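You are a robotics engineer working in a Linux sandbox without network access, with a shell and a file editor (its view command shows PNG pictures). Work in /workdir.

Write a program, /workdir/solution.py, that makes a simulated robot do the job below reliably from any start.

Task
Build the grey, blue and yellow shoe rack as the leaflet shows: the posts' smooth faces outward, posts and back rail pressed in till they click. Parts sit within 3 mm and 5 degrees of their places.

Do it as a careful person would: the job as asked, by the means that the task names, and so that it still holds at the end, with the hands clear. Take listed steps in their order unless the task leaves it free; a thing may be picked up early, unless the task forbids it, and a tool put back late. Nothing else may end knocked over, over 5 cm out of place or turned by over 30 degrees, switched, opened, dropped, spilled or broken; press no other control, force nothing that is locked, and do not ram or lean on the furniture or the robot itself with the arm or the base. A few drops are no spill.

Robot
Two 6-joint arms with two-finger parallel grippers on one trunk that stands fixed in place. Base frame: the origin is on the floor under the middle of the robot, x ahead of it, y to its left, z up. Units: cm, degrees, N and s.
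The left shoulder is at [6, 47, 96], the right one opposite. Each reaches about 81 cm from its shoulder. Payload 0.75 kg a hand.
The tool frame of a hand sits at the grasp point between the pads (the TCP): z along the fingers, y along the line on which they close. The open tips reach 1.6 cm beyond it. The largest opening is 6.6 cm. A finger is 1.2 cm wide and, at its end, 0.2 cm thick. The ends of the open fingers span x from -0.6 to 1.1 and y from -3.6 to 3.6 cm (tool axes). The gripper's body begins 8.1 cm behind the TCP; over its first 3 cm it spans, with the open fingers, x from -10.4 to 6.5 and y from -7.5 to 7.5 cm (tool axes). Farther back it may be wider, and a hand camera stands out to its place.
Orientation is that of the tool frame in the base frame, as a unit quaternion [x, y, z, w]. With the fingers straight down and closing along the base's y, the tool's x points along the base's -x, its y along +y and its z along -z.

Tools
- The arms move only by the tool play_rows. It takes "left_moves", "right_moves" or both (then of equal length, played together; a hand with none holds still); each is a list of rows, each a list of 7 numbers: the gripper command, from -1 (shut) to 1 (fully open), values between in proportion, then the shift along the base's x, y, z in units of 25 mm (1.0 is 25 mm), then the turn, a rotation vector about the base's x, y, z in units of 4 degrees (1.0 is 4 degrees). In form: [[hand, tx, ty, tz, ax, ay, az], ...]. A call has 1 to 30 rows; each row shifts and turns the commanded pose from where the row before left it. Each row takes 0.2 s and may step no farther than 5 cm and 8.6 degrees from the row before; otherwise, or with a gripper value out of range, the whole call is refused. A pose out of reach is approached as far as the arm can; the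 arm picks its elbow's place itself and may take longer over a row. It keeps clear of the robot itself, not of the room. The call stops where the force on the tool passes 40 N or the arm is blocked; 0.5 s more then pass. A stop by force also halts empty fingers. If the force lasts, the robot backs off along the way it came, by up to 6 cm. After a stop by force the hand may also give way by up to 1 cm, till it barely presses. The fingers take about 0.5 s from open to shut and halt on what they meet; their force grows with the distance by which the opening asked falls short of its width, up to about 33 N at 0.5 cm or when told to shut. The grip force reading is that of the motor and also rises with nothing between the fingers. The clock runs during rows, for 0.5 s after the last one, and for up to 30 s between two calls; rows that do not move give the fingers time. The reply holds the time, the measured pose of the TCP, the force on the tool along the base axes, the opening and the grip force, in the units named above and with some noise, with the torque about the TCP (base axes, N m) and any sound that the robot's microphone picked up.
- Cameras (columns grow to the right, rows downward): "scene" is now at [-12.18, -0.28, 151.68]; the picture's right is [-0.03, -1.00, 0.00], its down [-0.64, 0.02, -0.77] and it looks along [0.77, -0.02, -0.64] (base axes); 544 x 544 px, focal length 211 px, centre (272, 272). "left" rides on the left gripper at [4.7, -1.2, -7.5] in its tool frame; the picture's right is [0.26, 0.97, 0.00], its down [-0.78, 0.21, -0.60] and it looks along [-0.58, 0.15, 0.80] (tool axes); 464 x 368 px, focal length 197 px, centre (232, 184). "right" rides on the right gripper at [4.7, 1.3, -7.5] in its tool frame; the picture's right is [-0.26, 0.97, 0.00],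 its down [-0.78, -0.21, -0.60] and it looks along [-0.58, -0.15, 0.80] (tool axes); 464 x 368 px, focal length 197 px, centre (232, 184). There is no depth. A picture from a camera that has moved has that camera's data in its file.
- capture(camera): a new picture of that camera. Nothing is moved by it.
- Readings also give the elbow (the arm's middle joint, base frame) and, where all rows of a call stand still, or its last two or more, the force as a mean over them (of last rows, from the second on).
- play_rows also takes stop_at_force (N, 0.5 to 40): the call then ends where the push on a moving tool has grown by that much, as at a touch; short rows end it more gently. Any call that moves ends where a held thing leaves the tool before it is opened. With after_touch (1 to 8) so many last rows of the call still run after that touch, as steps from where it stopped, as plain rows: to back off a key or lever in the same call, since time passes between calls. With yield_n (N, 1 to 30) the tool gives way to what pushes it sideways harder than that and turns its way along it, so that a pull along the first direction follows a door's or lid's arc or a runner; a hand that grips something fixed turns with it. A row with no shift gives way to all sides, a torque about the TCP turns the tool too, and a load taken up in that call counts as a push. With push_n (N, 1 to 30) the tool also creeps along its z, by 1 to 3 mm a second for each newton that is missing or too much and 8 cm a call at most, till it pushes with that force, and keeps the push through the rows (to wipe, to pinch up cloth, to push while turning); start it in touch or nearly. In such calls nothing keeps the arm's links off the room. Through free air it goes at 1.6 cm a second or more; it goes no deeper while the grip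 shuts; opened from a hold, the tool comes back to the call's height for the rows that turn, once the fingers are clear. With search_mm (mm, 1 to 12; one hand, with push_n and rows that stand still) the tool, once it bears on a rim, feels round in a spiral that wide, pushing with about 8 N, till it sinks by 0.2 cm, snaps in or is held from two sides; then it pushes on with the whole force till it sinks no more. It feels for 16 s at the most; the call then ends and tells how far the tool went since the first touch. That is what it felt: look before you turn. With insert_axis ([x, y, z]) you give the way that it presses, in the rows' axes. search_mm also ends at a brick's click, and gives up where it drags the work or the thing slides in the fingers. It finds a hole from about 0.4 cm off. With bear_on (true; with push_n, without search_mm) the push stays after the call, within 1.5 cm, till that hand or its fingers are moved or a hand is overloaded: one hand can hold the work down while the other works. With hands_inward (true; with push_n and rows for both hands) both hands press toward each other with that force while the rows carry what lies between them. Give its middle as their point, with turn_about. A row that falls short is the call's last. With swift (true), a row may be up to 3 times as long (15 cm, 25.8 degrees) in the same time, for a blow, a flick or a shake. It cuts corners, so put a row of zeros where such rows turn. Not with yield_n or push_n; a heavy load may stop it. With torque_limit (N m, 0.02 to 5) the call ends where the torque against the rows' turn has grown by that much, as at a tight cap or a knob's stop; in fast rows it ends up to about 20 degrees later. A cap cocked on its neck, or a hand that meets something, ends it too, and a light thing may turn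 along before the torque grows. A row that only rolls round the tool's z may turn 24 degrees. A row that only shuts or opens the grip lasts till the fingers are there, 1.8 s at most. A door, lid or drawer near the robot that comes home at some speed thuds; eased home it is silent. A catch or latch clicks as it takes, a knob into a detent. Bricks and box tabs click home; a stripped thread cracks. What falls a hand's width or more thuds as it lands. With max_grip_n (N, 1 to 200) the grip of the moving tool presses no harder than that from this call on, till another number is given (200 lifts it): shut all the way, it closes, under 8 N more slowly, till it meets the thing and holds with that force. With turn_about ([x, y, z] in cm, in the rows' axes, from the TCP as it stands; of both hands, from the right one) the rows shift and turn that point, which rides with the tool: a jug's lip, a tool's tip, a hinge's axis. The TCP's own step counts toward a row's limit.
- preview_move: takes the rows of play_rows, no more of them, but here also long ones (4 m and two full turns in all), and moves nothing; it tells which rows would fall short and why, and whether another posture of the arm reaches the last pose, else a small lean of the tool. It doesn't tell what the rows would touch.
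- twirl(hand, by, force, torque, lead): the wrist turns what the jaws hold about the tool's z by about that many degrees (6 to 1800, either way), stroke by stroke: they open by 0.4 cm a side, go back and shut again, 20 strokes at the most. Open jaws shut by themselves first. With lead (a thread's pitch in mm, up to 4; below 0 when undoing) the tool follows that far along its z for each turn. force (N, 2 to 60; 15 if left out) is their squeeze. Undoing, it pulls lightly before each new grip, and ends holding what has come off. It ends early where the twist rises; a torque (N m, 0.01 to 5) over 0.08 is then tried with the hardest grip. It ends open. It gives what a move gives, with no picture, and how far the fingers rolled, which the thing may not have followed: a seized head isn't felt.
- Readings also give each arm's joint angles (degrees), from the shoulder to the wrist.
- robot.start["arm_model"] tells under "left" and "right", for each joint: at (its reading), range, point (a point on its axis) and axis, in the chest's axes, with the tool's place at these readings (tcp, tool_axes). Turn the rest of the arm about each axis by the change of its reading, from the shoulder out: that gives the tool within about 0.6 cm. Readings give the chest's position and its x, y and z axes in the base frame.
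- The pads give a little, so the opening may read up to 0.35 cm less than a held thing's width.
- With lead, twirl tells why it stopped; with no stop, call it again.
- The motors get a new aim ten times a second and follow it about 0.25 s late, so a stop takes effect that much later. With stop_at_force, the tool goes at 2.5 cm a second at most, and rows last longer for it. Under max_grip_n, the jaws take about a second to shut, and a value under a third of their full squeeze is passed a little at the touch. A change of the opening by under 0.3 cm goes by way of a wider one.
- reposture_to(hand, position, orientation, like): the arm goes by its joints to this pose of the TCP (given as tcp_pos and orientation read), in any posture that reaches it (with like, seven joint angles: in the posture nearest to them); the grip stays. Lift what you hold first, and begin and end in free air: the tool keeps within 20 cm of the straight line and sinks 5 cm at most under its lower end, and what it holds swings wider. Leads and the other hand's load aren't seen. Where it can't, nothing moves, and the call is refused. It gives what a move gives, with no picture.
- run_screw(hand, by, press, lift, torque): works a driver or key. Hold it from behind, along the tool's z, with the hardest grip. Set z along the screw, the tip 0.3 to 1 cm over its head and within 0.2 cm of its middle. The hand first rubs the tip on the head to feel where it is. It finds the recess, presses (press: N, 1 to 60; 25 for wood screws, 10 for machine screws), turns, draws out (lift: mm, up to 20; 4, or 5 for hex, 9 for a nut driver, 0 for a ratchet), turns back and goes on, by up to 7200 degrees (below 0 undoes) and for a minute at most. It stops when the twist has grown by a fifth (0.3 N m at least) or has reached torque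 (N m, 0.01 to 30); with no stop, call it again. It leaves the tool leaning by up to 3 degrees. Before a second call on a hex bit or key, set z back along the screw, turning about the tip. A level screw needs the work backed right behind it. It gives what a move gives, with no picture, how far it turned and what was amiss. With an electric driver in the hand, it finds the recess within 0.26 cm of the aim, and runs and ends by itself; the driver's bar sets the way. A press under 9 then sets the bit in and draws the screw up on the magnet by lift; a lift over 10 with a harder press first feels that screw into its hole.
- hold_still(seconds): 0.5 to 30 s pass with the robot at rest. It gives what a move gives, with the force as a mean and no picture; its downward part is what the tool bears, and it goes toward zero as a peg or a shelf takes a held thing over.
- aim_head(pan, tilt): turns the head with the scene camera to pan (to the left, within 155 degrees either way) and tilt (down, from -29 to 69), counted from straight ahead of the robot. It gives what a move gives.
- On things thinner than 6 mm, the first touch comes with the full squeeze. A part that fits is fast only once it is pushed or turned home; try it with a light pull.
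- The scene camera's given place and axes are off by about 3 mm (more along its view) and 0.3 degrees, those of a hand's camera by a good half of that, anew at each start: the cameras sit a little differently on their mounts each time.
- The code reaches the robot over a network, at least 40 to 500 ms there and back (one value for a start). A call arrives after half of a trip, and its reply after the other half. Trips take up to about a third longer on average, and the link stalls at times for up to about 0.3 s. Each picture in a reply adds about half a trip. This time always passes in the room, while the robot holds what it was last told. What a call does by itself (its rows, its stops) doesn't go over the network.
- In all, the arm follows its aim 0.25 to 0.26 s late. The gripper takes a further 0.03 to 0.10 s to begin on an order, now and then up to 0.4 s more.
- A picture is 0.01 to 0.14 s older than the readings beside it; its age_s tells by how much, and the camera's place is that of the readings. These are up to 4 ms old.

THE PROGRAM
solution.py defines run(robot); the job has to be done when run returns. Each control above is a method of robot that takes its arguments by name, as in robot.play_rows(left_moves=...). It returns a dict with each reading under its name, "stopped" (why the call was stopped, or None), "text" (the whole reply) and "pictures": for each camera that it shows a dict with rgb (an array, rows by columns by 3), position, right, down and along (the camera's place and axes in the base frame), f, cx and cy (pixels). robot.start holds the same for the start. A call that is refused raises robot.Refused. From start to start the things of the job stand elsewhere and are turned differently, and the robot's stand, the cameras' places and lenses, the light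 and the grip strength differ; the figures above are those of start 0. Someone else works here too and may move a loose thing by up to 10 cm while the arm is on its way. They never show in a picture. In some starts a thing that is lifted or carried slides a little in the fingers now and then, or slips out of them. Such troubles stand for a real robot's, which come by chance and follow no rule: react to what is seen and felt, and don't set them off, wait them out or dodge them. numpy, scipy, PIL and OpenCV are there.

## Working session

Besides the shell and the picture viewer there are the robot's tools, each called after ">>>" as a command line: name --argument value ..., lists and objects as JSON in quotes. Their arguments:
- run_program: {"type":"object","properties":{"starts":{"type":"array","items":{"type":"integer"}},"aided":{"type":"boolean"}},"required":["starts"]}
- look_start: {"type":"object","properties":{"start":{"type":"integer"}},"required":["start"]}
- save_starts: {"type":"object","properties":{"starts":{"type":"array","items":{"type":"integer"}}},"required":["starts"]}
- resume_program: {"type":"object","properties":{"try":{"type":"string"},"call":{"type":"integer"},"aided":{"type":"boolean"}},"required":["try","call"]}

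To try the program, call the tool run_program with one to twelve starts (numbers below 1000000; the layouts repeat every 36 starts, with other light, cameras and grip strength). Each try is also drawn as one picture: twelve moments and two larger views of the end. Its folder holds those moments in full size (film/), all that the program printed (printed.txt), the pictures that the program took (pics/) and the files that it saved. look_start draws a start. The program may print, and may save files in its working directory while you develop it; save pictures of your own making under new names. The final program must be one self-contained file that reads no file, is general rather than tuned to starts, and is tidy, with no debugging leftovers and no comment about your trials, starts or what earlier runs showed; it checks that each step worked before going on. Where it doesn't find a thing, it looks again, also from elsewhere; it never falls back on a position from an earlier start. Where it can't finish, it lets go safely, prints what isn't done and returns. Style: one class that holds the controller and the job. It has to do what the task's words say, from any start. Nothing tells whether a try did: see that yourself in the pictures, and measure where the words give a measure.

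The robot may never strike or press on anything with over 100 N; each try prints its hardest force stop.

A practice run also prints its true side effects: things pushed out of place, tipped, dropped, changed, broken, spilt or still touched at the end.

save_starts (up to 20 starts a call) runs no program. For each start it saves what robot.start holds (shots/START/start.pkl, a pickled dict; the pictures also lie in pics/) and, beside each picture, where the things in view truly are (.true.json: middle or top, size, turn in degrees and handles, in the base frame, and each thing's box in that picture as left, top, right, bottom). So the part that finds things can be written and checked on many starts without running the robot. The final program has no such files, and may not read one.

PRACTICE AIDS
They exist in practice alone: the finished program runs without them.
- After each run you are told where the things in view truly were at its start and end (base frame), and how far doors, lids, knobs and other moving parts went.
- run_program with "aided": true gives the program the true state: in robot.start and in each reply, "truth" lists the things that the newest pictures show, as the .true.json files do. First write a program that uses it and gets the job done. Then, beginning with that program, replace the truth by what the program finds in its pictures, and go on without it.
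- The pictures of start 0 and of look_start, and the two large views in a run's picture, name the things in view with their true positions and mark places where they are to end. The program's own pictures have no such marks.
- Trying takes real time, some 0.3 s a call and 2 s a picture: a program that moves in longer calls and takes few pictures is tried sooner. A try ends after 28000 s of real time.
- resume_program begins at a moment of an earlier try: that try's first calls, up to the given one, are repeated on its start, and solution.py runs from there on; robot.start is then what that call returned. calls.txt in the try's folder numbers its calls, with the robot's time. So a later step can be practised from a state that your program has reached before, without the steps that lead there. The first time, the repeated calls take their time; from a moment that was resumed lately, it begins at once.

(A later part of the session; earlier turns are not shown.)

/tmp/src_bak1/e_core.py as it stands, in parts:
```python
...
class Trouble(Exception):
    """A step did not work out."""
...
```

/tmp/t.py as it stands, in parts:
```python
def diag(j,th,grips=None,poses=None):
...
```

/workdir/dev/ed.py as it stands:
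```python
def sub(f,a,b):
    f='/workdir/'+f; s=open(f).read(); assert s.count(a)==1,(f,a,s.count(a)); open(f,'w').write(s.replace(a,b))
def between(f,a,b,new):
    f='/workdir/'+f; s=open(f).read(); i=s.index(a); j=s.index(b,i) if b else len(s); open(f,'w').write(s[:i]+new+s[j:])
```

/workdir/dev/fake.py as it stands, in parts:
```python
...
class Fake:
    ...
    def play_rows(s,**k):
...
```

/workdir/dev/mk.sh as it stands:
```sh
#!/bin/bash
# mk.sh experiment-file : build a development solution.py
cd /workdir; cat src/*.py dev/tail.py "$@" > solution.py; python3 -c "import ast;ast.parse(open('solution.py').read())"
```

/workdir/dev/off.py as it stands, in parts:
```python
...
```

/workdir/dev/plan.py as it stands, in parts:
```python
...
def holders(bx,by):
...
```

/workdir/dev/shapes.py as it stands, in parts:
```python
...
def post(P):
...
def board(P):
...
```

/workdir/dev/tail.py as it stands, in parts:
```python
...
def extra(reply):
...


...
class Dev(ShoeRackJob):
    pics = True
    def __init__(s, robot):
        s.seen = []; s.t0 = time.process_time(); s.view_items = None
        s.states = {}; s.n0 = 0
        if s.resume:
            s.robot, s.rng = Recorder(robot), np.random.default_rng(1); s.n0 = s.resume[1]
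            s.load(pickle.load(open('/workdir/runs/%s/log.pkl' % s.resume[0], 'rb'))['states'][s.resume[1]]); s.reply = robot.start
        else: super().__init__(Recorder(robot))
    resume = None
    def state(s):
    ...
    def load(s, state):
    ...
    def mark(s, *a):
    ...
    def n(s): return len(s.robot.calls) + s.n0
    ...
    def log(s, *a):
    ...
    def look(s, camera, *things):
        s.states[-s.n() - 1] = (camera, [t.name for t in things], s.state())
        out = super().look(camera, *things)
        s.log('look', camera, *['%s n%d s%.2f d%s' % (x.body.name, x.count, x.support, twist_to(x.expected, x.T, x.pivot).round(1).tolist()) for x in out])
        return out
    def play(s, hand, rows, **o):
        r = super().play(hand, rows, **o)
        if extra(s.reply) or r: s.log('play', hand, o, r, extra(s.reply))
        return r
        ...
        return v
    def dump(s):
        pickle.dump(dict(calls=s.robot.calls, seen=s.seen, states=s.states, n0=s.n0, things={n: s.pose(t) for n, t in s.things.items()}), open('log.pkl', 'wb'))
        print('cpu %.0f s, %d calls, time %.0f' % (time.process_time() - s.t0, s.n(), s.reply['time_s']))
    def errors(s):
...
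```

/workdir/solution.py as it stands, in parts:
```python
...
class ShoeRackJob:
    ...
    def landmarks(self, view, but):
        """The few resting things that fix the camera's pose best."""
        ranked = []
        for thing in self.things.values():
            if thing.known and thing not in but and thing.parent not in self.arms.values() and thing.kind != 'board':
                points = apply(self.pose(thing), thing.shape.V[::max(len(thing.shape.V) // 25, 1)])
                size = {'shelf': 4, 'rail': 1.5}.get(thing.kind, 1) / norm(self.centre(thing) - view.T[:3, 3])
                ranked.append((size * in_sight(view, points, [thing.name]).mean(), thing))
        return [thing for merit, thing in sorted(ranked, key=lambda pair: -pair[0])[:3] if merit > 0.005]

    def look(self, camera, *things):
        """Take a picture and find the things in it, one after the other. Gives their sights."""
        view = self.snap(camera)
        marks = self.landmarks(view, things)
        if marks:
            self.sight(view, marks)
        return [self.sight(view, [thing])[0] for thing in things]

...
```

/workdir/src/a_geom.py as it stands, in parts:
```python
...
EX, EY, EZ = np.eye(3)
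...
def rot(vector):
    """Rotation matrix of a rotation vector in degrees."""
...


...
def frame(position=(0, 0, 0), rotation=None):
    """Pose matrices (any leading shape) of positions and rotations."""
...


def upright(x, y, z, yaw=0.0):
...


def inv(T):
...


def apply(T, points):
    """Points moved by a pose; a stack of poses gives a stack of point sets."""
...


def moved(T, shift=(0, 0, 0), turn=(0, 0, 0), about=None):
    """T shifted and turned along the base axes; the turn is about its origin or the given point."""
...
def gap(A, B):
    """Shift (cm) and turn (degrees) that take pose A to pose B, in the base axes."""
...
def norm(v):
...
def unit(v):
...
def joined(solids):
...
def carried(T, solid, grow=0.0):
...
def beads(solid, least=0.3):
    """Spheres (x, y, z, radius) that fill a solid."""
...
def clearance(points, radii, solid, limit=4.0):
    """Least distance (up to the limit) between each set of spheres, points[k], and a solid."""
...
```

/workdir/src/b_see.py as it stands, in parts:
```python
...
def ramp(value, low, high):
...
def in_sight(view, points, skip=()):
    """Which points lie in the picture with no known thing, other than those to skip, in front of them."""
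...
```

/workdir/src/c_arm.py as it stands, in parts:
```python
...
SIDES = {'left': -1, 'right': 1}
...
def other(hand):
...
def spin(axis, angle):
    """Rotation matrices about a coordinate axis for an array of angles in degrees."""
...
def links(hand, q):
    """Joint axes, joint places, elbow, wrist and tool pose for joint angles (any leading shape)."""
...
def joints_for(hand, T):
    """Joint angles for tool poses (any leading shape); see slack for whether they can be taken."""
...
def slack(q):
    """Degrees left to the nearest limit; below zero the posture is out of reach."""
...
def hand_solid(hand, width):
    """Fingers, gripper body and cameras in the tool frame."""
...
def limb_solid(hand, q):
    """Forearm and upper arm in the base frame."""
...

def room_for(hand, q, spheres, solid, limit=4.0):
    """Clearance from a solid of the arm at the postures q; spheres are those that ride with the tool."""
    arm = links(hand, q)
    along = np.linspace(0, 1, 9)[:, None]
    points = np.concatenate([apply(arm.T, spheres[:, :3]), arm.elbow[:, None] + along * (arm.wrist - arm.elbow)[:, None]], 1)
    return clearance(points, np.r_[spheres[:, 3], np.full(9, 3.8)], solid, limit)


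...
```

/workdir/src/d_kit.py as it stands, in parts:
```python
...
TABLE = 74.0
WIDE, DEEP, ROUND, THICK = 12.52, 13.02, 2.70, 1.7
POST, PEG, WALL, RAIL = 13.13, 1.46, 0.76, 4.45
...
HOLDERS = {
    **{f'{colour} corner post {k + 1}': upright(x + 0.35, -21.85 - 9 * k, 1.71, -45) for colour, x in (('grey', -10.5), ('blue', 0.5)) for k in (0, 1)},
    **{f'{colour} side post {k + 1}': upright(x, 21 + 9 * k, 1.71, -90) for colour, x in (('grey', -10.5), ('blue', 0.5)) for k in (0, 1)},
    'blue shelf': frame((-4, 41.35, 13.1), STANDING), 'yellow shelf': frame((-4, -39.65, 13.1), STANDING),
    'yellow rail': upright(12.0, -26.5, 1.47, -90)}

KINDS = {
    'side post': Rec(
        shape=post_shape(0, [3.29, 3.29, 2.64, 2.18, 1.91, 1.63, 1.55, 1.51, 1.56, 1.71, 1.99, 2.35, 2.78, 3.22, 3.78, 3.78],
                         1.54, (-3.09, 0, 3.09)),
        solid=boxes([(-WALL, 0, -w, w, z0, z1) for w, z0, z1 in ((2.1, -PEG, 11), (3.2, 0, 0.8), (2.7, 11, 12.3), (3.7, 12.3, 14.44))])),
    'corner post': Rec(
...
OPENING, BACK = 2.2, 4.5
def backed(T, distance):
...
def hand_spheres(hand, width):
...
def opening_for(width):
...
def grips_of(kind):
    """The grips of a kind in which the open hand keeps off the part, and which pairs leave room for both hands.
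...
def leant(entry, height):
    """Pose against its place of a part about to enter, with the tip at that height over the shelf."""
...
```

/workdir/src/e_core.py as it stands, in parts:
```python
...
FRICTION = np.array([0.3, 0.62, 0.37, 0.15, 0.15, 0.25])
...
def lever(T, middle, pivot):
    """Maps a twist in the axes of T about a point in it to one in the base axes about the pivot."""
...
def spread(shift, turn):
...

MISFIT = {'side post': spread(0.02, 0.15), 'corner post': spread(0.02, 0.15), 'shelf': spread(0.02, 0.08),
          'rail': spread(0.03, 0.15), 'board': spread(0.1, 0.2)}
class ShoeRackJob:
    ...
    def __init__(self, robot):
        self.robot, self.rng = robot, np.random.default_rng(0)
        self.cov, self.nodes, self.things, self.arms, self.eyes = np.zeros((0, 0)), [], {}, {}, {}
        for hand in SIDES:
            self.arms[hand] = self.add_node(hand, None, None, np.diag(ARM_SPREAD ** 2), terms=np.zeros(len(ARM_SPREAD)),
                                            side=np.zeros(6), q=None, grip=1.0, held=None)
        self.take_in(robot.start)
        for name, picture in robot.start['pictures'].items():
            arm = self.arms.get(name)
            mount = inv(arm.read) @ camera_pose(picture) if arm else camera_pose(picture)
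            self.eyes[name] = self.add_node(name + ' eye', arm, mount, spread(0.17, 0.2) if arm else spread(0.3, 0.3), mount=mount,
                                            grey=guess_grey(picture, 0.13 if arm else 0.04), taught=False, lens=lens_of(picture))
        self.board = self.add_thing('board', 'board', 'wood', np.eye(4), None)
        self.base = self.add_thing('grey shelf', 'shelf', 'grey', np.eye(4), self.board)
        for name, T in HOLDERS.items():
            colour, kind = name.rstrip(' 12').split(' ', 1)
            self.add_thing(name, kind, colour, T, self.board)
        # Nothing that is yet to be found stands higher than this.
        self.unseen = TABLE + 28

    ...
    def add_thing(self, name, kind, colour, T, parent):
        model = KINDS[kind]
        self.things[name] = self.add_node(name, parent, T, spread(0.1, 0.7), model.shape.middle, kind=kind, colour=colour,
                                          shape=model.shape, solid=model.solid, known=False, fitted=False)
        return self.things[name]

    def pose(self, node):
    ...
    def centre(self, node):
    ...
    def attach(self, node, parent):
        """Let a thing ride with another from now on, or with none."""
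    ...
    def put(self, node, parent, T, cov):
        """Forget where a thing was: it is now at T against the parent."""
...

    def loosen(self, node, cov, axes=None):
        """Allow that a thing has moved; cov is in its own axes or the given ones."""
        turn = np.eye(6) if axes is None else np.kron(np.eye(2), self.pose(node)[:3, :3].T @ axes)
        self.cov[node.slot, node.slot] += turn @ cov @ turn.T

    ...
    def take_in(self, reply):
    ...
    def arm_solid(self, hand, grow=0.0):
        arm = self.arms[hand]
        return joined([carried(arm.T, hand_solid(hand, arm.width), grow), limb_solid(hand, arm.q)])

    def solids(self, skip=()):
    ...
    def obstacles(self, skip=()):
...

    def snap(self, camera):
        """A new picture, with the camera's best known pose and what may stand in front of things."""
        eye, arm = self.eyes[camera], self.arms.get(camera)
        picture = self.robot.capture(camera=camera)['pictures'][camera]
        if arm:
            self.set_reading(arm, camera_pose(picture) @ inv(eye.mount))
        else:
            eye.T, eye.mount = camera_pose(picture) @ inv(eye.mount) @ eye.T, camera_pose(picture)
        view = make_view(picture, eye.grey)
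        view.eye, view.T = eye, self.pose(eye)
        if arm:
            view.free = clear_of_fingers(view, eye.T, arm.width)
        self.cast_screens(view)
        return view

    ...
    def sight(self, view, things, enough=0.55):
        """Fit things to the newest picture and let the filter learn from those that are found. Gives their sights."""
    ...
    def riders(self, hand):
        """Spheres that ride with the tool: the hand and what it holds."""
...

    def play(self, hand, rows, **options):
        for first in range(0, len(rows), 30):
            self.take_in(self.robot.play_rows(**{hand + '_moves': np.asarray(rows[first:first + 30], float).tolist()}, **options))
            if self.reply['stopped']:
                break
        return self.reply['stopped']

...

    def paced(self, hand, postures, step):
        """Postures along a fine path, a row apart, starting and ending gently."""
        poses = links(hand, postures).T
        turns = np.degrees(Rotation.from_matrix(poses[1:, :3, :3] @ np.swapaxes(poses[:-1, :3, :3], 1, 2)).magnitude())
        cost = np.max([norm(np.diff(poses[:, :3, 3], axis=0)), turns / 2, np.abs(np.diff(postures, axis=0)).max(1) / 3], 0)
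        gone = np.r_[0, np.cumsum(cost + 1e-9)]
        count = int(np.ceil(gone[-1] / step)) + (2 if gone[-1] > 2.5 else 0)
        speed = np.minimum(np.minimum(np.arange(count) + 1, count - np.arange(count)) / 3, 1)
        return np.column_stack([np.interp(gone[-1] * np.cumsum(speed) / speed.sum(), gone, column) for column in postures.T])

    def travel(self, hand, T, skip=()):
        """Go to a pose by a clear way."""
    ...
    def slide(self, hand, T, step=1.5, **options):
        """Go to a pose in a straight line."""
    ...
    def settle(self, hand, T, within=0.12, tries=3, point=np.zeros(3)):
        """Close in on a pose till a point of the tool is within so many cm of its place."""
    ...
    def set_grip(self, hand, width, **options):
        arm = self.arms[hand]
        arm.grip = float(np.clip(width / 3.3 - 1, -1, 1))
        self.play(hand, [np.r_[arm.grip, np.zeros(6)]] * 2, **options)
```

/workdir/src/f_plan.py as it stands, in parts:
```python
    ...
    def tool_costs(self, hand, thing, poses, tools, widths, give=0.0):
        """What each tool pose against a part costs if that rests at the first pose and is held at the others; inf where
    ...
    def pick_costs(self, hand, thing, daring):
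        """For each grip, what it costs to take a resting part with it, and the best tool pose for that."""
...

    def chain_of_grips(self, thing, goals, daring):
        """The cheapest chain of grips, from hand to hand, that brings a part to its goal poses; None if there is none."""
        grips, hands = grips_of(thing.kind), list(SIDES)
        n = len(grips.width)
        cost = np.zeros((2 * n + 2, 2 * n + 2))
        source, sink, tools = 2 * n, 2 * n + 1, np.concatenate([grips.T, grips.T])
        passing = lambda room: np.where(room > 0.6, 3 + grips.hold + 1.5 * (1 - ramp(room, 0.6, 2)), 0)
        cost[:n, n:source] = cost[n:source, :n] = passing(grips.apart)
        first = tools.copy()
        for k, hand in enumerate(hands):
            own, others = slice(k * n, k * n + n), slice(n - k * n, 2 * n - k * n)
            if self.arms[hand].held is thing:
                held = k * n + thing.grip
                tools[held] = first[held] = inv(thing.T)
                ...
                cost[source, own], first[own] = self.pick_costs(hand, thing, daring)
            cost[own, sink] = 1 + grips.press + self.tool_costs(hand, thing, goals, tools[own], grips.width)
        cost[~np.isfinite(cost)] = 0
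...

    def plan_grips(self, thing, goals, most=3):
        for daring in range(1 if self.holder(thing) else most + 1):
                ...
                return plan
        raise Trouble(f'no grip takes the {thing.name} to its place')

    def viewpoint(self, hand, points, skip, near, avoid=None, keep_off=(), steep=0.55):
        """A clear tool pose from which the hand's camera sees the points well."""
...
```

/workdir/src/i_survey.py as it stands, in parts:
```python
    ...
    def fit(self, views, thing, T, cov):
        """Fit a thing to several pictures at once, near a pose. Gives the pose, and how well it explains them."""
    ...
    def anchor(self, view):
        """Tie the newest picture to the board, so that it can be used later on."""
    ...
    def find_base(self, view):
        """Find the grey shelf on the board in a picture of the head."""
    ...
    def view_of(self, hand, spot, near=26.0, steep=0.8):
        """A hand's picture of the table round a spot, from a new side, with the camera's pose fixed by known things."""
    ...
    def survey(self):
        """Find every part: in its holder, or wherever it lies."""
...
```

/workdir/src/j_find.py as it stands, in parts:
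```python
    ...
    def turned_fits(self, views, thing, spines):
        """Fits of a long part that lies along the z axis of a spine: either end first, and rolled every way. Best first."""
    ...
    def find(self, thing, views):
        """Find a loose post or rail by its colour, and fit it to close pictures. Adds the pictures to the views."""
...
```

View /workdir/runs/027_start11/pics/000_scene.png

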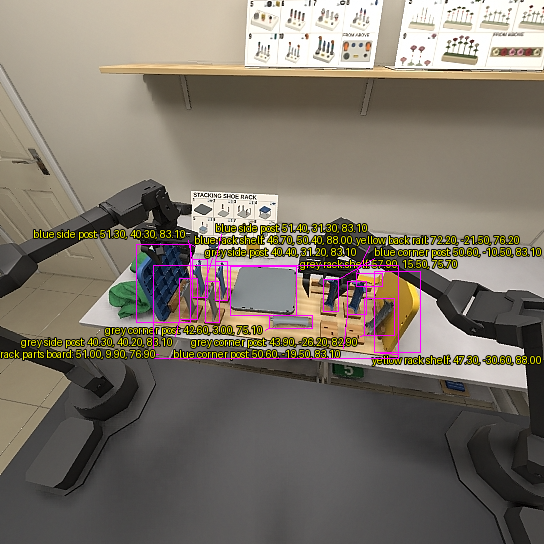

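```bash
cd /workdir; cp -r src /tmp/src_bak_0030; cat > /tmp/e.py <<'E'
exec(open('/workdir/dev/ed.py').read())
# ---- core
sub('src/e_core.py',"shape=model.shape, solid=model.solid, known=False, fitted=False)","shape=model.shape, solid=model.solid, known=False, fitted=False, misses=0)")
between('src/e_core.py',"    def play(self, hand, rows","    def paced(",'''    def play(self, moves, **options):
        """Play the rows given for each hand. Gives why the arms stopped early, if they did."""
        for first in range(0, max(map(len, moves.values())), 30):
            self.take_in(self.robot.play_rows(**{hand + '_moves': np.array(rows[first:first + 30]).tolist() for hand, rows in moves.items()},
                                              **options))
            for arm in self.arms.values():
                if arm.held and arm.width < 0.25:
                    self.lose(arm.held, 'has slipped out of the fingers')
            if self.reply['stopped']:
                break
        return self.reply['stopped']

    def rows_along(self, hand, path):
        """Rows that go through the postures and then rest, leading each joint by its friction."""
        arm = self.arms[hand]
        aims = [arm.q + FRICTION * arm.side]
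        for before, q in zip([arm.q, *path], path):
            arm.side = np.clip(arm.side + np.sign(q - before) * ramp(np.abs(q - before), 0.02, 0.1) * 2, -1, 1)
            aims.append(q + FRICTION * arm.side)
        poses, rows = links(hand, np.array(aims) - arm.terms[:6] - arm.terms[6:]).T, []
        for A, B in zip(poses, poses[1:]):
            shift, turn = gap(A, B)
            count = int(max(norm(shift) / 4.9, norm(turn) / 8.5)) + 1
            rows += [np.r_[arm.grip, shift / 2.5 / count, turn / 4 / count]] * count
        return rows + [np.r_[arm.grip, np.zeros(6)]] * 2

    def follow(self, hand, path, **options):
        return self.play({hand: self.rows_along(hand, path)}, **options)

''')
sub('src/e_core.py',"self.play(hand, [np.r_[arm.grip, np.zeros(6)]] * 2, **options)","self.play({hand: [np.r_[arm.grip, np.zeros(6)]] * 2}, **options)")
sub('src/e_core.py','''    def loosen(self''','''    def lose(self, thing, why):
        """Give up on where a thing is; it has to be found anew."""
        if self.holder(thing):
            self.arms[self.holder(thing)].held = None
        self.rest(thing, self.pose(thing), spread(1, 5))
        thing.known = False
        raise Trouble(f'the {thing.name} {why}')

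    def loosen(self''')
sub('src/e_core.py','''        arm = self.arms[hand]
        return joined([carried(arm.T, hand_solid(hand, arm.width), grow), limb_solid(hand, arm.q)])
''','''        return whole_arm(hand, self.arms[hand].T, self.arms[hand].width, grow)
''')
sub('src/c_arm.py','''def room_for(''','''def whole_arm(hand, T, width, grow=0.0):
    return joined([carried(T, hand_solid(hand, width), grow), limb_solid(hand, joints_for(hand, T))])


def room_for(''')
# ---- planner
sub('src/f_plan.py','''    def chain_of_grips(self, thing, goals, daring):
        """The cheapest chain of grips, from hand to hand, that brings a part to its goal poses; None if there is none."""''','''    def chain_of_grips(self, thing, goals, daring, pressing):
        """The cheapest chain of grips, from hand to hand, that brings a part to one of the goals (each a list of poses)."""''')
sub('src/f_plan.py',"cost[own, sink] = 1 + grips.press + self.tool_costs(hand, thing, goals, tools[own], grips.width)",
 "cost[own, sink] = 1 + pressing * grips.press + np.min([self.tool_costs(hand, thing, goal, tools[own], grips.width) for goal in goals], 0)")
between('src/f_plan.py',"    def plan_grips(","    def viewpoint(",'''    def plan_grips(self, thing, goals, pressing=True, most=3):
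        """A chain of grips, with as little daring in the pick as will do; None if there is none."""
        for daring in range(1 if self.holder(thing) else most + 1):
            plan = self.chain_of_grips(thing, goals, daring, pressing)
            if plan:
                return plan
        return None

    def easiest(self, part, goals):
        """Number of the goal that suits the grip in which a part is held."""
        tool, width = inv(part.T)[None], grips_of(part.kind).width[[part.grip]]
        return int(np.argmin([self.tool_costs(self.holder(part), part, goal, tool, width)[0] for goal in goals]))

''')
E
python3 /tmp/e.py
cat > src/g_hands.py <<'E'

    # ------------------------------------------------------------ taking and passing

    def landmarks(self, view, but):
        """The few resting things that fix the camera's pose best."""
        ranked = []
        for thing in self.things.values():
            if thing.known and thing not in but and not self.holder(thing) and thing.kind != 'board':
                points = apply(self.pose(thing), thing.shape.V[::max(len(thing.shape.V) // 25, 1)])
                size = {'shelf': 4, 'rail': 1.5}.get(thing.kind, 1) / norm(self.centre(thing) - view.T[:3, 3])
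                ranked.append((size * in_sight(view, points, [thing.name]).mean(), thing))
        return [thing for merit, thing in sorted(ranked, key=lambda pair: -pair[0])[:3] if merit > 0.005]

    def look(self, camera, *things):
        """Take a picture and find the things in it, one after the other. Gives their sights."""
        view = self.snap(camera)
        marks = self.landmarks(view, things)
        if marks:
            self.sight(view, marks)
        return [self.sight(view, [thing])[0] for thing in things]

    def confirm(self, camera, *things):
        """Look at things. Of one that isn't as expected allow that it has moved; if that doesn't help, it is lost."""
        for amount in (2.5, 5, 0):
            odd = [s.body for s in self.look(camera, *things) if s.count >= 30 and s.support < 0.55 - 0.12 * s.body.misses]
            if not odd:
                return
            if amount:
                self.unsettle(odd[0], amount)
        thing = odd[0]
        thing.misses += 1
        if self.holder(thing):
            thing.known = False
            raise Trouble(f'the {thing.name} has shifted in the fingers')
        self.lose(self.base if thing.fitted else thing, 'has been moved')

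    def unsettle(self, thing, amount):
        """Allow that a thing has slid and swung: in the fingers, with the rack on the board, or where it lies."""
        if self.holder(thing):
            T = thing.parent.T
            turn = np.linalg.solve(lever(self.pose(thing), thing.middle, T[:3, 3]), lever(T, np.zeros(3), T[:3, 3]))
            self.loosen(thing, amount ** 2 * turn @ spread((0.12, 0.05, 0.12), (1.5, 3.0, 2.0)) @ turn.T)
        elif thing.fitted or thing is self.base:
            self.loosen(self.base, amount ** 2 * spread((0.5, 0.5, 0), (0, 0, 1.5)))
        else:
            self.loosen(thing, amount ** 2 * spread((0.25, 0.25, 0.08), 2), np.eye(3))

    def park(self, hand):
        home = frame((26, -40 * SIDES[hand], 116), np.diag([-1.0, 1, -1]))
        if norm(gap(self.arms[hand].T, home)[0]) > 3:
            self.travel(hand, home)

    def reach_for(self, thing, step):
        """Bring an open hand before its grip on a part and look. Tells whether the part is still as the step took it to be."""
        self.set_grip(step.hand, opening_for(grips_of(thing.kind).width[step.grip]))
        before = self.pose(thing) @ step.tool
        self.travel(step.hand, backed(before, BACK))
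        self.confirm(step.hand, thing)
        shift, turn = gap(before, self.pose(thing) @ step.tool)
        return norm(shift) < 1 and norm(turn) < 8

    def take(self, thing, step):
        """Close the hand on a part that lies, stands or is held by the other hand."""
        hand, arm, giver, grips = step.hand, self.arms[step.hand], self.holder(thing), grips_of(thing.kind)
        aim, tool = self.pose(thing) @ step.tool, grips.T[step.grip]
        self.slide(hand, backed(aim, BACK))
        self.slide(hand, aim, stop_at_force=15)
        self.settle(hand, aim, tries=2 if gap(arm.T, aim)[0] @ aim[:3, 2] < 0.35 else 1)
        self.set_grip(hand, 0)
        if arm.width < 0.25 or abs(arm.width - grips.width[step.grip]) > 0.75:
            self.let_go(hand, grips.width[step.grip])
            self.unsettle(thing, 3)
            raise Trouble(f'the {hand} hand has missed the {thing.name}')
        held = inv(arm.T) @ self.pose(thing)
        # The pads centre the part and lay it flat between them; along them it stays as it was.
        shift, turn = gap(np.eye(4), held @ tool)
        self.put(thing, arm, frame(shift * (1, 0, 1), rot(turn * (0, 1, 0))) @ inv(tool), np.zeros((6, 6)))
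        arm.held, thing.grip = thing, step.grip
        self.unsettle(thing, 1 + norm(turn * (1, 0, 1)) / 25)
        if giver:
            self.let_go(giver)

    def let_go(self, hand, least=0.0):
        """Open the hand and draw it back, as far as the arm can."""
        arm = self.arms[hand]
        arm.held = None
        self.set_grip(hand, opening_for(max(arm.width, least)))
        ways = [moved(backed(arm.T, back), rise * EZ) for back, rise in ((BACK, 0), (3, 0), (2, 0), (1, 1))]
        self.slide(hand, next((T for T in ways if slack(joints_for(hand, T)) > -2), ways[-1]))

    def lift(self, hand, height):
        self.slide(hand, moved(self.arms[hand].T, height * EZ), 1.0)

    def fetch(self, thing, goals, pressing=True):
        """Get a part into the hand, and the grip, that can take it to one of the goals."""
        for turn in range(8):
            plan, holder = self.plan_grips(thing, goals, pressing), self.holder(thing)
            if not plan:
                raise Trouble(f'no grip takes the {thing.name} to its place')
            if not holder:
                step = plan.steps[0]
                self.park(other(step.hand))
                if self.reach_for(thing, step) or turn >= 2:
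                    self.take(thing, step)
                    self.lift(step.hand, 6.5 if thing.kind == 'shelf' else 3.5)
                    self.look(step.hand, thing)
            elif len(plan.steps) > 1:
                step = plan.steps[1]
                self.park(step.hand)
                self.travel(holder, step.T @ inv(thing.T))
                self.reach_for(thing, step)
                self.take(thing, step)
            else:
                return holder
        raise Trouble(f'the {thing.name} does not come to sit right in the hand')
E
cat > src/h_fit.py <<'E'

    # ------------------------------------------------------------ fitting parts

    def watch(self, part, below, points, final):
        """With the free hand look at a held part, and the shelf below it, from a new side; keep off its way to the final pose."""
        arm, eye = part.parent, other(part.parent.name)
        before = unit(points.mean(0) - self.pose(self.eyes[eye])[:3, 3])
        keep_off = [whole_arm(arm.name, final @ inv(part.T), arm.width)]
        for _ in range(3):
            try:
                self.travel(eye, self.viewpoint(eye, points, [part.name, below.name], 17, before, keep_off))
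                break
            except Trouble:
                before = None
                if not part.known:
                    raise
        self.confirm(eye, below, part)

    def push(self, hand, T, force, step):
        """Go toward a pose while pressing down. Tells whether a click was heard."""
        self.slide(hand, T, step, push_n=force, insert_axis=[0, 0, -1])
        return 'snap' in (self.reply.get('heard') or '')

    def draw_in(self, part, place, entry):
        """Draw a leaning part over the shelf till a peg drops in, then right it and press. Tells whether it clicked."""
        arm, way, hole = part.parent, place[:3, :3] @ entry.way, apply(place, entry.tip + PEG * EZ)
        tip = lambda: apply(self.pose(part), entry.tip)
        landing = min(tip()[2], hole[2] + 0.1)
        for _ in range(5):
            rest = (hole + 0.8 * way - tip()) * (1, 1, 0)
            if self.push(arm.name, moved(arm.T, rest * min(1, 0.5 / norm(rest))), 3, 0.1):
                return True
            self.log('  stroke', place[:3, :3].T @ (tip() - hole))
            if tip()[2] < landing - 0.3 or rest @ way < 0.35:
                break
        if tip()[2] > landing - 0.15:
            return False
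        for force in (3, 8):
            pivot = np.r_[tip()[:2], hole[2]]
            if self.push(arm.name, moved(arm.T, 0.05 * way, gap(self.pose(part), place)[1], pivot), force, 0.35):
                return True
            if self.push(arm.name, arm.T, force + 2, 1):
                return True
            self.log('  upright', place[:3, :3].T @ (tip() - hole))
            if not hole[2] - PEG - 0.3 < tip()[2] < hole[2] - 0.5:
                break
        return False

    def press_in(self, part, below, site, entry):
        """Land a held part, leaning, just short of its holes and draw it in; try again till it clicks."""
        arm = part.parent
        hand, eye, bias = arm.name, other(arm.name), np.zeros(3)
        place = lambda: self.pose(below) @ site
        aim = lambda height: frame(-bias) @ place() @ leant(entry, height) @ inv(part.T)
        watch = lambda: self.watch(part, below, apply(place(), KINDS[part.kind].telling), place())
        self.park(eye)
        self.travel(hand, aim(2.0))
        self.unsettle(part, 0.7)
        watch()
        for attempt in range(9):
            self.slide(hand, aim(0.9))
            if attempt % 3 == 0:
                watch()
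            else:
                self.confirm(eye, below, part)
            self.settle(hand, aim(0.4), 0.15, 2, apply(part.T, entry.tip))
            self.slide(hand, aim(-0.15), 0.2)
            miss = (apply(self.pose(part), entry.tip) - apply(place() @ leant(entry, 0), entry.tip)) * (1, 1, 0)
            self.log('landed', attempt, place()[:3, :3].T @ miss)
            bias = bias + 0.5 * miss
            if norm(miss) < 0.35:
                if self.draw_in(part, place(), entry):
                    return
                self.unsettle(below, 0.8)
                self.slide(hand, moved(arm.T, (place()[2, 3] + 0.9 - apply(self.pose(part), entry.tip)[2]) * EZ), 0.5)
                self.unsettle(part, 0.7)
                self.confirm(eye, below, part)
        raise Trouble(f'the {part.name} does not go in')

    def goals_at(self, part, place):
        """The poses that a hand must be able to give a part, for each way of fitting it at a place."""
        if part.kind == 'shelf':
            return [[place, frame(3 * EZ) @ place]]
        return [[place, place @ leant(entry, 0.5)] for entry in KINDS[part.kind].entries]

    def mount(self, parts, sites, below):
        """Click one of some like parts in at one of the free sites of a shelf: whichever is in hand, or easiest."""
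        parts = [part for part in parts if self.holder(part)] or [part for part in parts if not part.fitted]
        sites = [site for site in sites if not any(thing.fitted and thing.parent is below and norm(gap(thing.T, site)[0]) < 2
                                                   for thing in self.things.values())]
        for most in (0, 3):
            choices = [(self.plan_grips(part, self.goals_at(part, self.pose(below) @ site), most=most), part, site) for part in parts for site in sites]
            choices = [choice for choice in choices if choice[0]]
            if choices:
                break
        _, part, site = min(choices, key=lambda choice: choice[0].cost, default=(None, parts[0], sites[0]))
        goals = self.goals_at(part, self.pose(below) @ site)
        hand = self.fetch(part, goals)
        self.press_in(part, below, site, KINDS[part.kind].entries[self.easiest(part, goals)])
        self.put(part, below, site, spread(0.02, 0.1))
        part.fitted = True
        self.let_go(hand)
        self.unsettle(below, 1)
        self.look(other(hand), below, part)

    def lay_shelf(self, shelf, below):
        """Rest a shelf on the posts' tabs and circle it about till it drops over them."""
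        place = lambda x, y, z: self.pose(below) @ frame((x, y, POST + THICK + z))
        tabs = np.array([(11.4, 11.9, 0), (-11.4, 11.9, 0), (12.1, -5.5, 0), (-12.1, -5.5, 0)])
        seated = lambda: np.all(np.abs(apply(inv(place(0, 0, 0)) @ self.pose(shelf), tabs) - tabs) < (0.5, 0.5, 0.45))
        hand = self.fetch(shelf, self.goals_at(shelf, place(0, 0, 0)))
        eye, aim = other(hand), lambda *shift: place(*shift) @ inv(shelf.T)
        watch = lambda: self.watch(shelf, below, apply(place(0, 0, -1), tabs), place(0, 0, 0))
        self.park(eye)
        self.travel(hand, aim(0, 0, 4))
        self.unsettle(shelf, 1)
        watch()
        for attempt in range(6):
            self.settle(hand, aim(0, 0, 2.3), 0.15, 2, shelf.T[:3, 3])
            self.unsettle(shelf, 0.3)
            watch()
            self.settle(hand, aim(0, 0, 1.8), 0.15, 2, shelf.T[:3, 3])
            self.slide(hand, aim(0, 0, 1.2), 0.2)
            steps = np.linspace(0, np.pi, 28)[1:]
            spiral = [aim(r * np.cos(6 * a), r * np.sin(6 * a), 1.2) for a, r in zip(steps, 0.55 * np.sqrt(np.abs(np.sin(steps))))]
            self.follow(hand, joints_for(hand, np.array(spiral)), push_n=2, insert_axis=[0, 0, -1])
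            self.unsettle(shelf, 0.6)
            self.unsettle(below, 0.4)
            self.confirm(eye, below, shelf)
            self.log('spiral', apply(inv(place(0, 0, 0)) @ self.pose(shelf), tabs)[:, 2], (inv(place(0, 0, 0)) @ self.pose(shelf))[:2, 3])
            if seated():
                break
            self.lift(hand, place(0, 0, 2.3)[2, 3] - self.pose(shelf)[2, 3])
        else:
            raise Trouble(f'the {shelf.name} does not drop over the tabs')
        self.attach(shelf, below)
        self.let_go(hand)
        self.loosen(shelf, spread(0.2, 0.7))
        self.unsettle(below, 0.5)
        self.look(eye, below, shelf)
        self.log('released', apply(inv(place(0, 0, 0)) @ self.pose(shelf), tabs)[:, 2], (inv(place(0, 0, 0)) @ self.pose(shelf))[:2, 3])
        if not seated():
            raise Trouble(f'the {shelf.name} has not stayed in its place')
        self.put(shelf, below, frame((0, 0, POST + THICK)), spread(0.05, 0.15))
        shelf.fitted = True
E
cat > src/k_base.py <<'E'

    # ------------------------------------------------------------ placing the grey shelf

    def base_course(self):
        """Poses by way of which the grey shelf gets to where both arms can build on it; none if it is there already."""
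        now, on_board = self.pose(self.base), self.board.T
        home = on_board @ upright(-4, np.clip(-on_board[1, 3], -3, 3), THICK, 90)
        shift, turn = gap(now, home)
        if abs(turn[2]) < 15:
            return [home] if norm(shift) > 2.5 or abs(turn[2]) > 7 else []
        # Only here do its corners pass between the holders.
        centred = frame(apply(on_board, (-4, 0.3, THICK)), now[:3, :3])
        turned = [moved(centred, turn=turn * k) for k in np.linspace(0, 1, int(abs(turn[2]) / 15) + 1)[1:]]
        return [centred] * int(norm(gap(now, centred)[0]) > 1.2) + turned + [home]

    def in_the_way(self):
        """The loose parts that the grey shelf would meet on its course, or that the rack would later make hard to get at."""
        poses = [self.pose(self.base), *self.base_course()]
        slabs = [carried(moved(A, *(k * part for part in gap(A, B))), self.base.solid) for A, B in zip(poses, poses[1:]) for k in (0, 0.3, 0.7, 1)]
        found = []
        for thing in self.things.values():
            if thing.known and thing.name in HOLDERS and norm(gap(inv(self.board.T) @ self.pose(thing), HOLDERS[thing.name])[0]) > 1.5:
                spheres = beads(carried(self.pose(thing), thing.solid))
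                room = lambda solid: clearance(spheres[None, :, :3], spheres[:, 3], solid, 6)[0]
                if slabs and room(joined(slabs)) < 1.2 or thing.colour != 'grey' and room(carried(poses[-1], self.base.solid)) < 5:
                    found.append(thing)
        return sorted(found, key=lambda thing: not self.holder(thing))

    def set_aside(self, thing):
        """Lay a loose part down, level, on a free spot well away from the rack."""
        T, count = self.pose(thing), 400
        if not self.holder(thing):
            axis = (T @ KINDS[thing.kind].spine)[:3, 2]
            thing.lying = rot(np.degrees(np.arcsin(axis[2])) * unit(np.cross(EZ, axis))) @ T[:3, :3]
        on_table = self.rng.uniform(size=count) < 0.6
        spots = np.where(on_table[:, None], self.rng.uniform((-8, -64, 0), (14, -52, 0), (count, 3)), self.rng.uniform((7, 24, 0), (13, 36, 0), (count, 3)))
        poses = frame(apply(self.board.T, spots), spin(2, self.rng.uniform(0, 360, count)) @ thing.lying) @ frame(-thing.middle)
        poses[:, 2, 3] += np.where(on_table, TABLE, self.board.T[2, 3]) + 0.5 - apply(poses, thing.shape.V)[..., 2].min(1)
        spheres = beads(thing.solid, 0.55)
        room = clearance(apply(frame(3 * EZ) @ poses, spheres[:, :3]), spheres[:, 3], self.obstacles([thing.name, *SIDES]), 3)
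        goals = [[pose, frame(3 * EZ) @ pose] for pose in poses[room > 2.5][:24]]
        hand = self.fetch(thing, goals, pressing=False)
        goal, arm = goals[self.easiest(thing, goals)][0], self.arms[hand]
        self.park(other(hand))
        self.travel(hand, frame(3 * EZ) @ goal @ inv(thing.T))
        self.look(hand, thing)
        self.slide(hand, frame(-0.3 * EZ) @ goal @ inv(thing.T), 0.5, stop_at_force=10)
        self.rest(thing, self.pose(thing), spread(0.3, 5))
        self.let_go(hand)
        self.look(hand, thing)

    def bearings(self, poses, edge, along):
        """For each hand, tool poses against the grey shelf in which the shut fingertips bear on opposite edges as it goes through
        the poses, with the ways to them; None if the arms can't."""
        options, count = {}, 400
        for hand, k in zip(SIDES, (edge, edge + 2)):
            side, spheres = upright(0, 0, 0, 90 * k), hand_spheres(hand, 0.0)
            R = Rotation.from_rotvec(self.rng.uniform(-40, 40, (count, 3)) * (1, 1, 0), degrees=True).as_matrix() @ np.diag([-1.0, 1, -1])
            R = R @ spin(2, self.rng.uniform(0, 360, count))
            points, radii = apply(frame(rotation=R), spheres[:, :3]), spheres[:, 3]
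            sink = -THICK + 0.55 - (points[..., 2] - radii).min(1)
            above = np.maximum(points[..., 2] + sink[:, None], 0)
            out = np.where(above < radii, np.sqrt(np.abs(radii ** 2 - above ** 2)) - points[..., 0], -np.inf).max(1)
            tools = side @ frame(np.column_stack([(DEEP if k % 2 else WIDE) + out - 0.45, np.full(count, along), sink]), R)
            beside = lambda pose, rise: pose @ frame(1.5 * side[:3, 0] + rise * EZ)
            way = [beside(poses[0], 4), beside(poses[0], 0), *poses, beside(poses[-1], 0), beside(poses[-1], 4)]
            cost = self.tool_costs(hand, self.base, way, tools, np.full(count, -OPENING)) + 3 * (1 + R[:, 2, 2])
            options[hand] = [np.array(way) @ tools[i] for i in np.argsort(cost)[:8] if np.isfinite(cost[i])]
            if not options[hand]:
                return None
        for i, k in sorted(np.ndindex(len(options['left']), len(options['right'])), key=sum):
            left, right = options['left'][i], options['right'][k]
            if all(room_for('left', joints_for('left', A[None]), hand_spheres('left', 0.0), whole_arm('right', B, 0.0))[0] > 2 for A, B in zip(left, right)):
                return {'left': left, 'right': right}
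        return None

    def shove_base(self, course):
        """Take the grey shelf between the fingertips of both hands, and slide it as far along a course as they can in one go."""
        now = self.pose(self.base)
        turning = [pose for pose in course[:-1] if norm(gap(now, pose)[1]) > 1]
        straight = not turning or turning[0] is not course[0]
        ends = [moved(now, *(k * part for part in gap(now, course[0]))) for k in (1, 0.6, 0.3)] if straight else turning[:5][::-1]
        for end in ends:
            shift, turn = gap(now, end)
            poses = [moved(now, shift * min(3 * k, 1), turn * k) if not straight else moved(now, shift * k, turn * k) for k in np.linspace(0, 1, 7)]
            edges = sorted(range(4), key=lambda k: -abs((now @ upright(0, 0, 0, 90 * k))[:3, 0] @ shift))
            ways = next(filter(None, (self.bearings(poses, edge, along * np.sign(turn[2])) for along in ((0,) if straight else (6.5, 3.5, 9)) for edge in edges)), None)
            if ways:
                break
        else:
            raise Trouble('the grey shelf cannot be taken between the hands')
        self.log('shove', shift, turn[2], {hand: (way[2][:3, 3], way[2][:3, 2]) for hand, way in ways.items()})
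        for hand in SIDES:
            if norm(self.arms[hand].T[:2, 3] - now[:2, 3]) < 30 and hand == 'right':
                self.park(hand)
        for hand, way in ways.items():
            self.set_grip(hand, 0)
            self.travel(hand, way[0])
        for hand, way in ways.items():
            self.confirm(hand, self.base)
        follow_up = self.pose(self.base) @ inv(now)
        if norm(gap(now, self.pose(self.base))[0]) > 1.5:
            return
        for hand, way in ways.items():
            self.settle(hand, follow_up @ way[0], tries=1)
            self.slide(hand, follow_up @ way[1], 1, stop_at_force=12)
            self.settle(hand, follow_up @ way[1], 0.2, 1)
        counts = [3] + [int(max(norm(shift) / 2, abs(turn[2]) / 18)) + 1] * 6 + [2, 3]
        paths = {hand: [moved(A, *(k * part for part in gap(A, B))) for A, B, count in zip(way[1:], way[2:], counts) for k in np.linspace(0, 1, count + 1)[1:]]
                 for hand, way in ways.items()}
        rows = {hand: self.rows_along(hand, joints_for(hand, follow_up @ np.array(path))) for hand, path in paths.items()}
        longest = max(map(len, rows.values()))
        stopped = self.play({hand: some + some[-1:] * (longest - len(some)) for hand, some in rows.items()})
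        self.rest(self.base, now if stopped else end, spread((1.2, 1.2, 0.03), (0.03, 0.03, 15 if stopped else 6)))
        self.confirm('scene', self.base)
        self.unsettle(self.base, 1)
        self.confirm('left', self.base)
        self.log('shoved', *gap(end, self.pose(self.base)), stopped)

    def place_base(self):
        """Clear the way for the grey shelf, and slide and turn it to where the rack can be built."""
        for thing in self.in_the_way():
            if self.holder(thing) or any(np.isfinite(self.pick_costs(hand, thing, 3)[0]).any() for hand in SIDES):
                self.set_aside(thing)
        for _ in range(10):
            course = self.base_course()
            if not course:
                return
            self.shove_base(course)
        raise Trouble('the grey shelf does not get to its place')

    # ------------------------------------------------------------ the job as a whole

    def inspect(self, part):
        """Find out with the free hand how a part sits in the other."""
        arm, views = part.parent, []
        part.known = True
        for _ in range(3):
            views.append(self.view_of(other(arm.name), self.centre(part), 20))
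        if part.kind == 'shelf':
            best = self.fit(views, part, self.pose(part), spread(1.5, 8))
        else:
            best = self.turned_fits(views, part, [self.pose(part) @ KINDS[part.kind].spine])[0]
        if best.support > 0.5:
            self.put(part, arm, inv(arm.T) @ best.T, spread(0.3, 2))

    def recover(self):
        """After a mishap get the hands clear, and find again whatever was lost."""
        for hand, arm in self.arms.items():
            if room_for(hand, arm.q[None], self.riders(hand), self.obstacles([hand, arm.held and arm.held.name]))[0] < 1.5:
                if arm.held:
                    self.lift(hand, 3)
                else:
                    self.let_go(hand)
        for hand, arm in self.arms.items():
            if not arm.held:
                self.park(hand)
        if not self.base.known:
            self.find_base(self.snap('scene'))
        for thing in self.things.values():
            if not thing.known and self.holder(thing):
                self.inspect(thing)
            elif not thing.known:
                self.unseen = TABLE + 12
                try:
                    self.find(thing, [self.anchor(self.snap('scene'))])
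                finally:
                    self.unseen = TABLE

    def persist(self, step, done):
        """Take a step till it is done, recovering from what goes wrong on the way."""
        mishaps, shaken = 0, False
        while shaken or not done():
            try:
                if shaken:
                    self.recover()
                    shaken = False
                else:
                    step()
            except (Trouble, self.robot.Refused) as trouble:
                self.log('TROUBLE', trouble)
                mishaps, shaken = mishaps + 1, True
                if mishaps >= 10:
                    raise Trouble(str(trouble)) from trouble

    def build(self):
        """Build the rack in the leaflet's order."""
        self.persist(self.place_base, lambda: not self.base_course() and self.cleared)
        below = self.base
        for colour, above in (('grey', 'blue shelf'), ('blue', 'yellow shelf')):
            for kind, site in (('corner post', corner_site), ('side post', side_site)):
                posts = [self.things[f'{colour} {kind} {k}'] for k in (1, 2)]
                self.persist(lambda: self.mount(posts, [site(1), site(-1)], below), lambda: all(post.fitted for post in posts))
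            shelf = self.things[above]
            self.persist(lambda: self.lay_shelf(shelf, below), lambda: shelf.fitted)
            below = shelf
        rail = self.things['yellow rail']
        self.persist(lambda: self.mount([rail], [frame((0, DEEP, 0))], below), lambda: rail.fitted)
E
cat > /tmp/e.py <<'E'
exec(open('/workdir/dev/ed.py').read())
sub('src/k_base.py','''        for _ in range(10):
            course = self.base_course()
            if not course:
                return
''','''        for _ in range(10):
            course = self.base_course()
            if not course:
                self.base.fitted = True
                return
''')
sub('src/k_base.py',"lambda: not self.base_course() and self.cleared)","lambda: self.base.fitted)")
sub('src/k_base.py','''        for hand in SIDES:
            if norm(self.arms[hand].T[:2, 3] - now[:2, 3]) < 30 and hand == 'right':
                self.park(hand)
''','''        self.park('right')
''')
between('dev/tail.py',"    def play(s, hand","    def snap(",'''    def play(s, moves, **o):
        try: return super().play(moves, **o)
        finally:
            if extra(s.reply) or s.reply['stopped']: s.log('play', *moves, o, extra(s.reply)[:220])
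    def take(s, thing, step):
        g = grips_of(thing.kind); T = s.pose(thing) @ step.tool
        s.log('take', step.hand, thing.name, g.T[step.grip][:3, 3].round(1), g.T[step.grip][:3, 2].round(1), g.width[step.grip], 'at', T[:3, 3].round(), T[:3, 2].round(1))
        try: super().take(thing, step)
        finally: s.log('  width', s.arms[step.hand].width)
    def mount(s, parts, *a): s.mark('mount', parts[0].name); s.dump(True); super().mount(parts, *a)
    def lay_shelf(s, shelf, *a): s.mark('lay', shelf.name); super().lay_shelf(shelf, *a)
    def place_base(s): s.mark('base'); super().place_base()
    def set_aside(s, t): s.mark('aside', t.name); super().set_aside(t)
    def press_in(s, part, *a): s.mark('press', part.name); super().press_in(part, *a)
    def recover(s): s.mark('recover'); super().recover()
''')
sub('dev/tail.py',"    def dump(s):","    def dump(s, quiet=False):")
sub('dev/tail.py',"        print('cpu %.0f s, %d calls","        quiet or print('cpu %.0f s, %d calls")
sub('dev/tail.py',"        s.states[-s.n() - 1] = (camera, [t.name for t in things], s.state())\n","        if s.deep: s.states[-s.n() - 1] = (camera, [t.name for t in things], s.state())\n")
sub('dev/tail.py',"    pics = True\n","    pics = deep = True\n")
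E
python3 /tmp/e.py
cat > dev/x11.py <<'E'
class Exp(Dev):
    def go(s):
        if not s.resume: s.survey(); s.errors()
        else: s.recover()
        s.build()
        for h in SIDES: s.park(h)
        print('built')
E
dev/mk.sh dev/x11.py; cat dev/fake.py; ls -la runs/026_start5 | head -20; du -sh runs; df -h /workdir | tail -1
```

```text
"""kinematic dry run with stale pictures: catches coding errors before using the simulator"""
import sys,pickle,json,numpy as np,os
G={}; exec(compile(open('/workdir/solution.py').read(),'solution.py','exec'),G)
Rot=G['Rotation']
class Fake:
    class Refused(Exception): pass
    def __init__(s,n):
        s.start=pickle.load(open(f'/workdir/shots/{n}/start.pkl','rb')); s.start['truth']=json.load(open(f'/workdir/shots/{n}/pics/000_scene.true.json'))['things']
        s.r={k:v for k,v in s.start.items() if k!='pictures'}; s.r['stopped']=None; s.r['text']=''
        s.mount={h:G['inv'](s.T(h))@G['camera_pose'](s.start['pictures'][h]) for h in ('left','right')}
    def T(s,h): return G['frame'](s.r[h+'_tcp_pos'],Rot.from_quat(s.r[h+'_orientation']).as_matrix())
    def play_rows(s,**k):
        for h in ('left','right'):
            for row in k.get(h+'_moves',[]):
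                assert np.linalg.norm(row[1:4])<=2 and np.linalg.norm(row[4:])<=2.15,row
                T=G['moved'](s.T(h),2.5*np.array(row[1:4]),4*np.array(row[4:]))
                s.r[h+'_tcp_pos']=T[:3,3]; s.r[h+'_orientation']=Rot.from_matrix(T[:3,:3]).as_quat(); s.r[h+'_width']=max((row[0]+1)*3.3,0.6); s.r['time_s']+=0.2
        return dict(s.r)
    def aim_head(s,**k): return dict(s.r)
    def hold_still(s,**k): return dict(s.r)
    def capture(s,camera):
        p=dict(s.start['pictures'][camera])
        if camera!='scene':
            C=s.T(camera)@s.mount[camera]; p.update(position=C[:3,3],right=C[:3,0],down=C[:3,1],along=C[:3,2])
        return {'pictures':{camera:p},'truth':[]}
if __name__=='__main__':
    os.makedirs('/tmp/fake',exist_ok=True); os.chdir('/tmp/fake')
    G['run'](Fake(int(sys.argv[1])))
total 10868
drwxr-xr-x  5 agent agent    4096 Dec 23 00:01 .
drwxr-xr-x 86 agent agent    4096 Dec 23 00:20 ..
-rw-r--r--  1 agent agent     620 Jan  1  1970 calls.txt
drwxr-xr-x  2 agent agent    4096 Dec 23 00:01 dbg
drwxr-xr-x  2 agent agent    4096 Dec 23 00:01 film
-rw-r--r--  1 agent agent  982527 Jan  1  1970 film.png
-rw-r--r--  1 agent agent  313355 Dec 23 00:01 log.pkl
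-rw-r--r--  1 agent agent     791 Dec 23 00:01 notes.txt
drwxr-xr-x  2 agent agent    4096 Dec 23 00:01 pics
-rw-r--r--  1 agent agent      28 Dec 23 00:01 printed.txt
-rw-r--r--  1 agent agent   95054 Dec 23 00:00 solution.py
-rw-r--r--  1 agent agent 9698091 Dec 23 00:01 views.pkl
1.6G	runs
/dev/vda        252G  3.3G   78G   5% /
```

```bash
cd /workdir; cat > dev/dry.py <<'E'
# kinematic dry run without vision
exec(open('/workdir/dev/plan.py').read().split("if __name__=='__main__':\n    t_=time.time(); exec(sys")[0])
os.chdir('/tmp/fake')
class Dry(Dev):
    pics=deep=False; verbose=False
    def look(s,c,*t): return []
    def log(s,*a):
        if s.verbose or a[0] in ('TROUBLE',): print('   [%d]'%s.n(),*a,flush=True)
    def mark(s,*a): s.log('MARK',*a)
    def dump(s,*a): pass
    def set_grip(s,h,w,**o):
        s.fake.wid[h]=w if w else getattr(s,'expect',0); super().set_grip(h,w,**o)
    def take(s,th,st):
        s.expect=grips_of(th.kind).width[st.grip]; s.takes+=1
        try: super().take(th,st)
        finally: s.expect=0
    def draw_in(s,part,place,entry): s.slide(part.parent.name,place@inv(part.T)); return True
    def follow(s,h,path,**o):
        r=super().follow(h,path,**o)
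        if o.get('push_n')==2: s.slide(h,moved(s.arms[h].T,-1.2*EZ))
        return r
    def shove_base(s,c): s.shoves+=1; super().shove_base(c)
class F2(Fake):
    def play_rows(s,**k):
        r=super().play_rows(**k)
        for h in SIDES: r[h+'_width']=s.r[h+'_width']=s.wid[h]
        return r
def dry(j,verbose=False):
    d=Dry(F2(0)); d.fake=f=d.robot.robot; f.wid={h:6.6 for h in SIDES}; d.load(j.state()); d.verbose=verbose; d.takes=d.shoves=0; d.unseen=TABLE
    for h,a in d.arms.items():
        f.r[h+'_tcp_pos']=a.read[:3,3]; f.r[h+'_orientation']=Rot.from_matrix(a.read[:3,:3]).as_quat(); f.r[h+'_width']=6.6
    for t in d.things.values(): t.misses=0
    return d
if __name__=='__main__':
    t_=time.time(); exec(sys.argv[1]); print('%.1f s'%(time.time()-t_))
E
timeout 500 python3 dev/dry.py "
for b,yaw,off in (((53,-2),-99,(-5.5,3)),((46,-2),-5,(6.8,0)),((56,-12),180,(0,2)),((44,9),-176,(-4,5)),((56,10),-90,(0,0))):
    j=holders(*b); j.base.T=upright(*off,1.7,yaw); d=dry(j,b==(53,-2)); t0=time.time()
    try: d.place_base()
    except Trouble as e: print(e)
    print(b,yaw,d.shoves,d.n(),'%.0f s'%(time.time()-t0))
"
```

```text
   [0] MARK base
   [0] shove [ 1.5 -2.7  0. ] 0.0 {'left': (array([49.58, 14.11, 77.22]), array([ 0.48,  0.5 , -0.72])), 'right': (array([ 45.48, -11.72,  77.09]), array([ 0.01, -0.05, -1.  ]))}
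   [12] shoved [0. 0. 0.] [0. 0. 0.] None
   [12] shove [0. 0. 0.] -62.1818181818182 {'left': (array([36.14,  3.88, 77.14]), array([-0.23,  0.11, -0.97])), 'right': (array([62.06, -7.31, 77.06]), array([ 0.56,  0.25, -0.79]))}
   [25] shoved [0. 0. 0.] [0. 0. 0.] None
   [25] shove [0. 0. 0.] -62.18181818181819 {'left': (array([48.05, 11.93, 77.2 ]), array([ 0.53,  0.29, -0.79])), 'right': (array([ 50.12, -15.84,  77.14]), array([ 0.12, -0.26, -0.96]))}
   [38] shoved [0. 0. 0.] [0. 0. 0.] None
   [38] shove [0. 0. 0.] -46.636363636363654 {'left': (array([44.17, 11.8 , 77.2 ]), array([ 0.31,  0.32, -0.9 ])), 'right': (array([ 54.21, -15.56,  77.12]), array([ 0.34, -0.26, -0.9 ]))}
   [50] shoved [0. 0. 0.] [0. 0. 0.] None
(53, -2) -99 4 50 1 s
(46, -2) -5 3 38 1 s
the grey shelf cannot be taken between the hands
(56, -12) 180 1 0 0 s
(44, 9) -176 4 49 1 s
the grey shelf cannot be taken between the hands
(56, 10) -90 1 0 0 s
3.9 s
```

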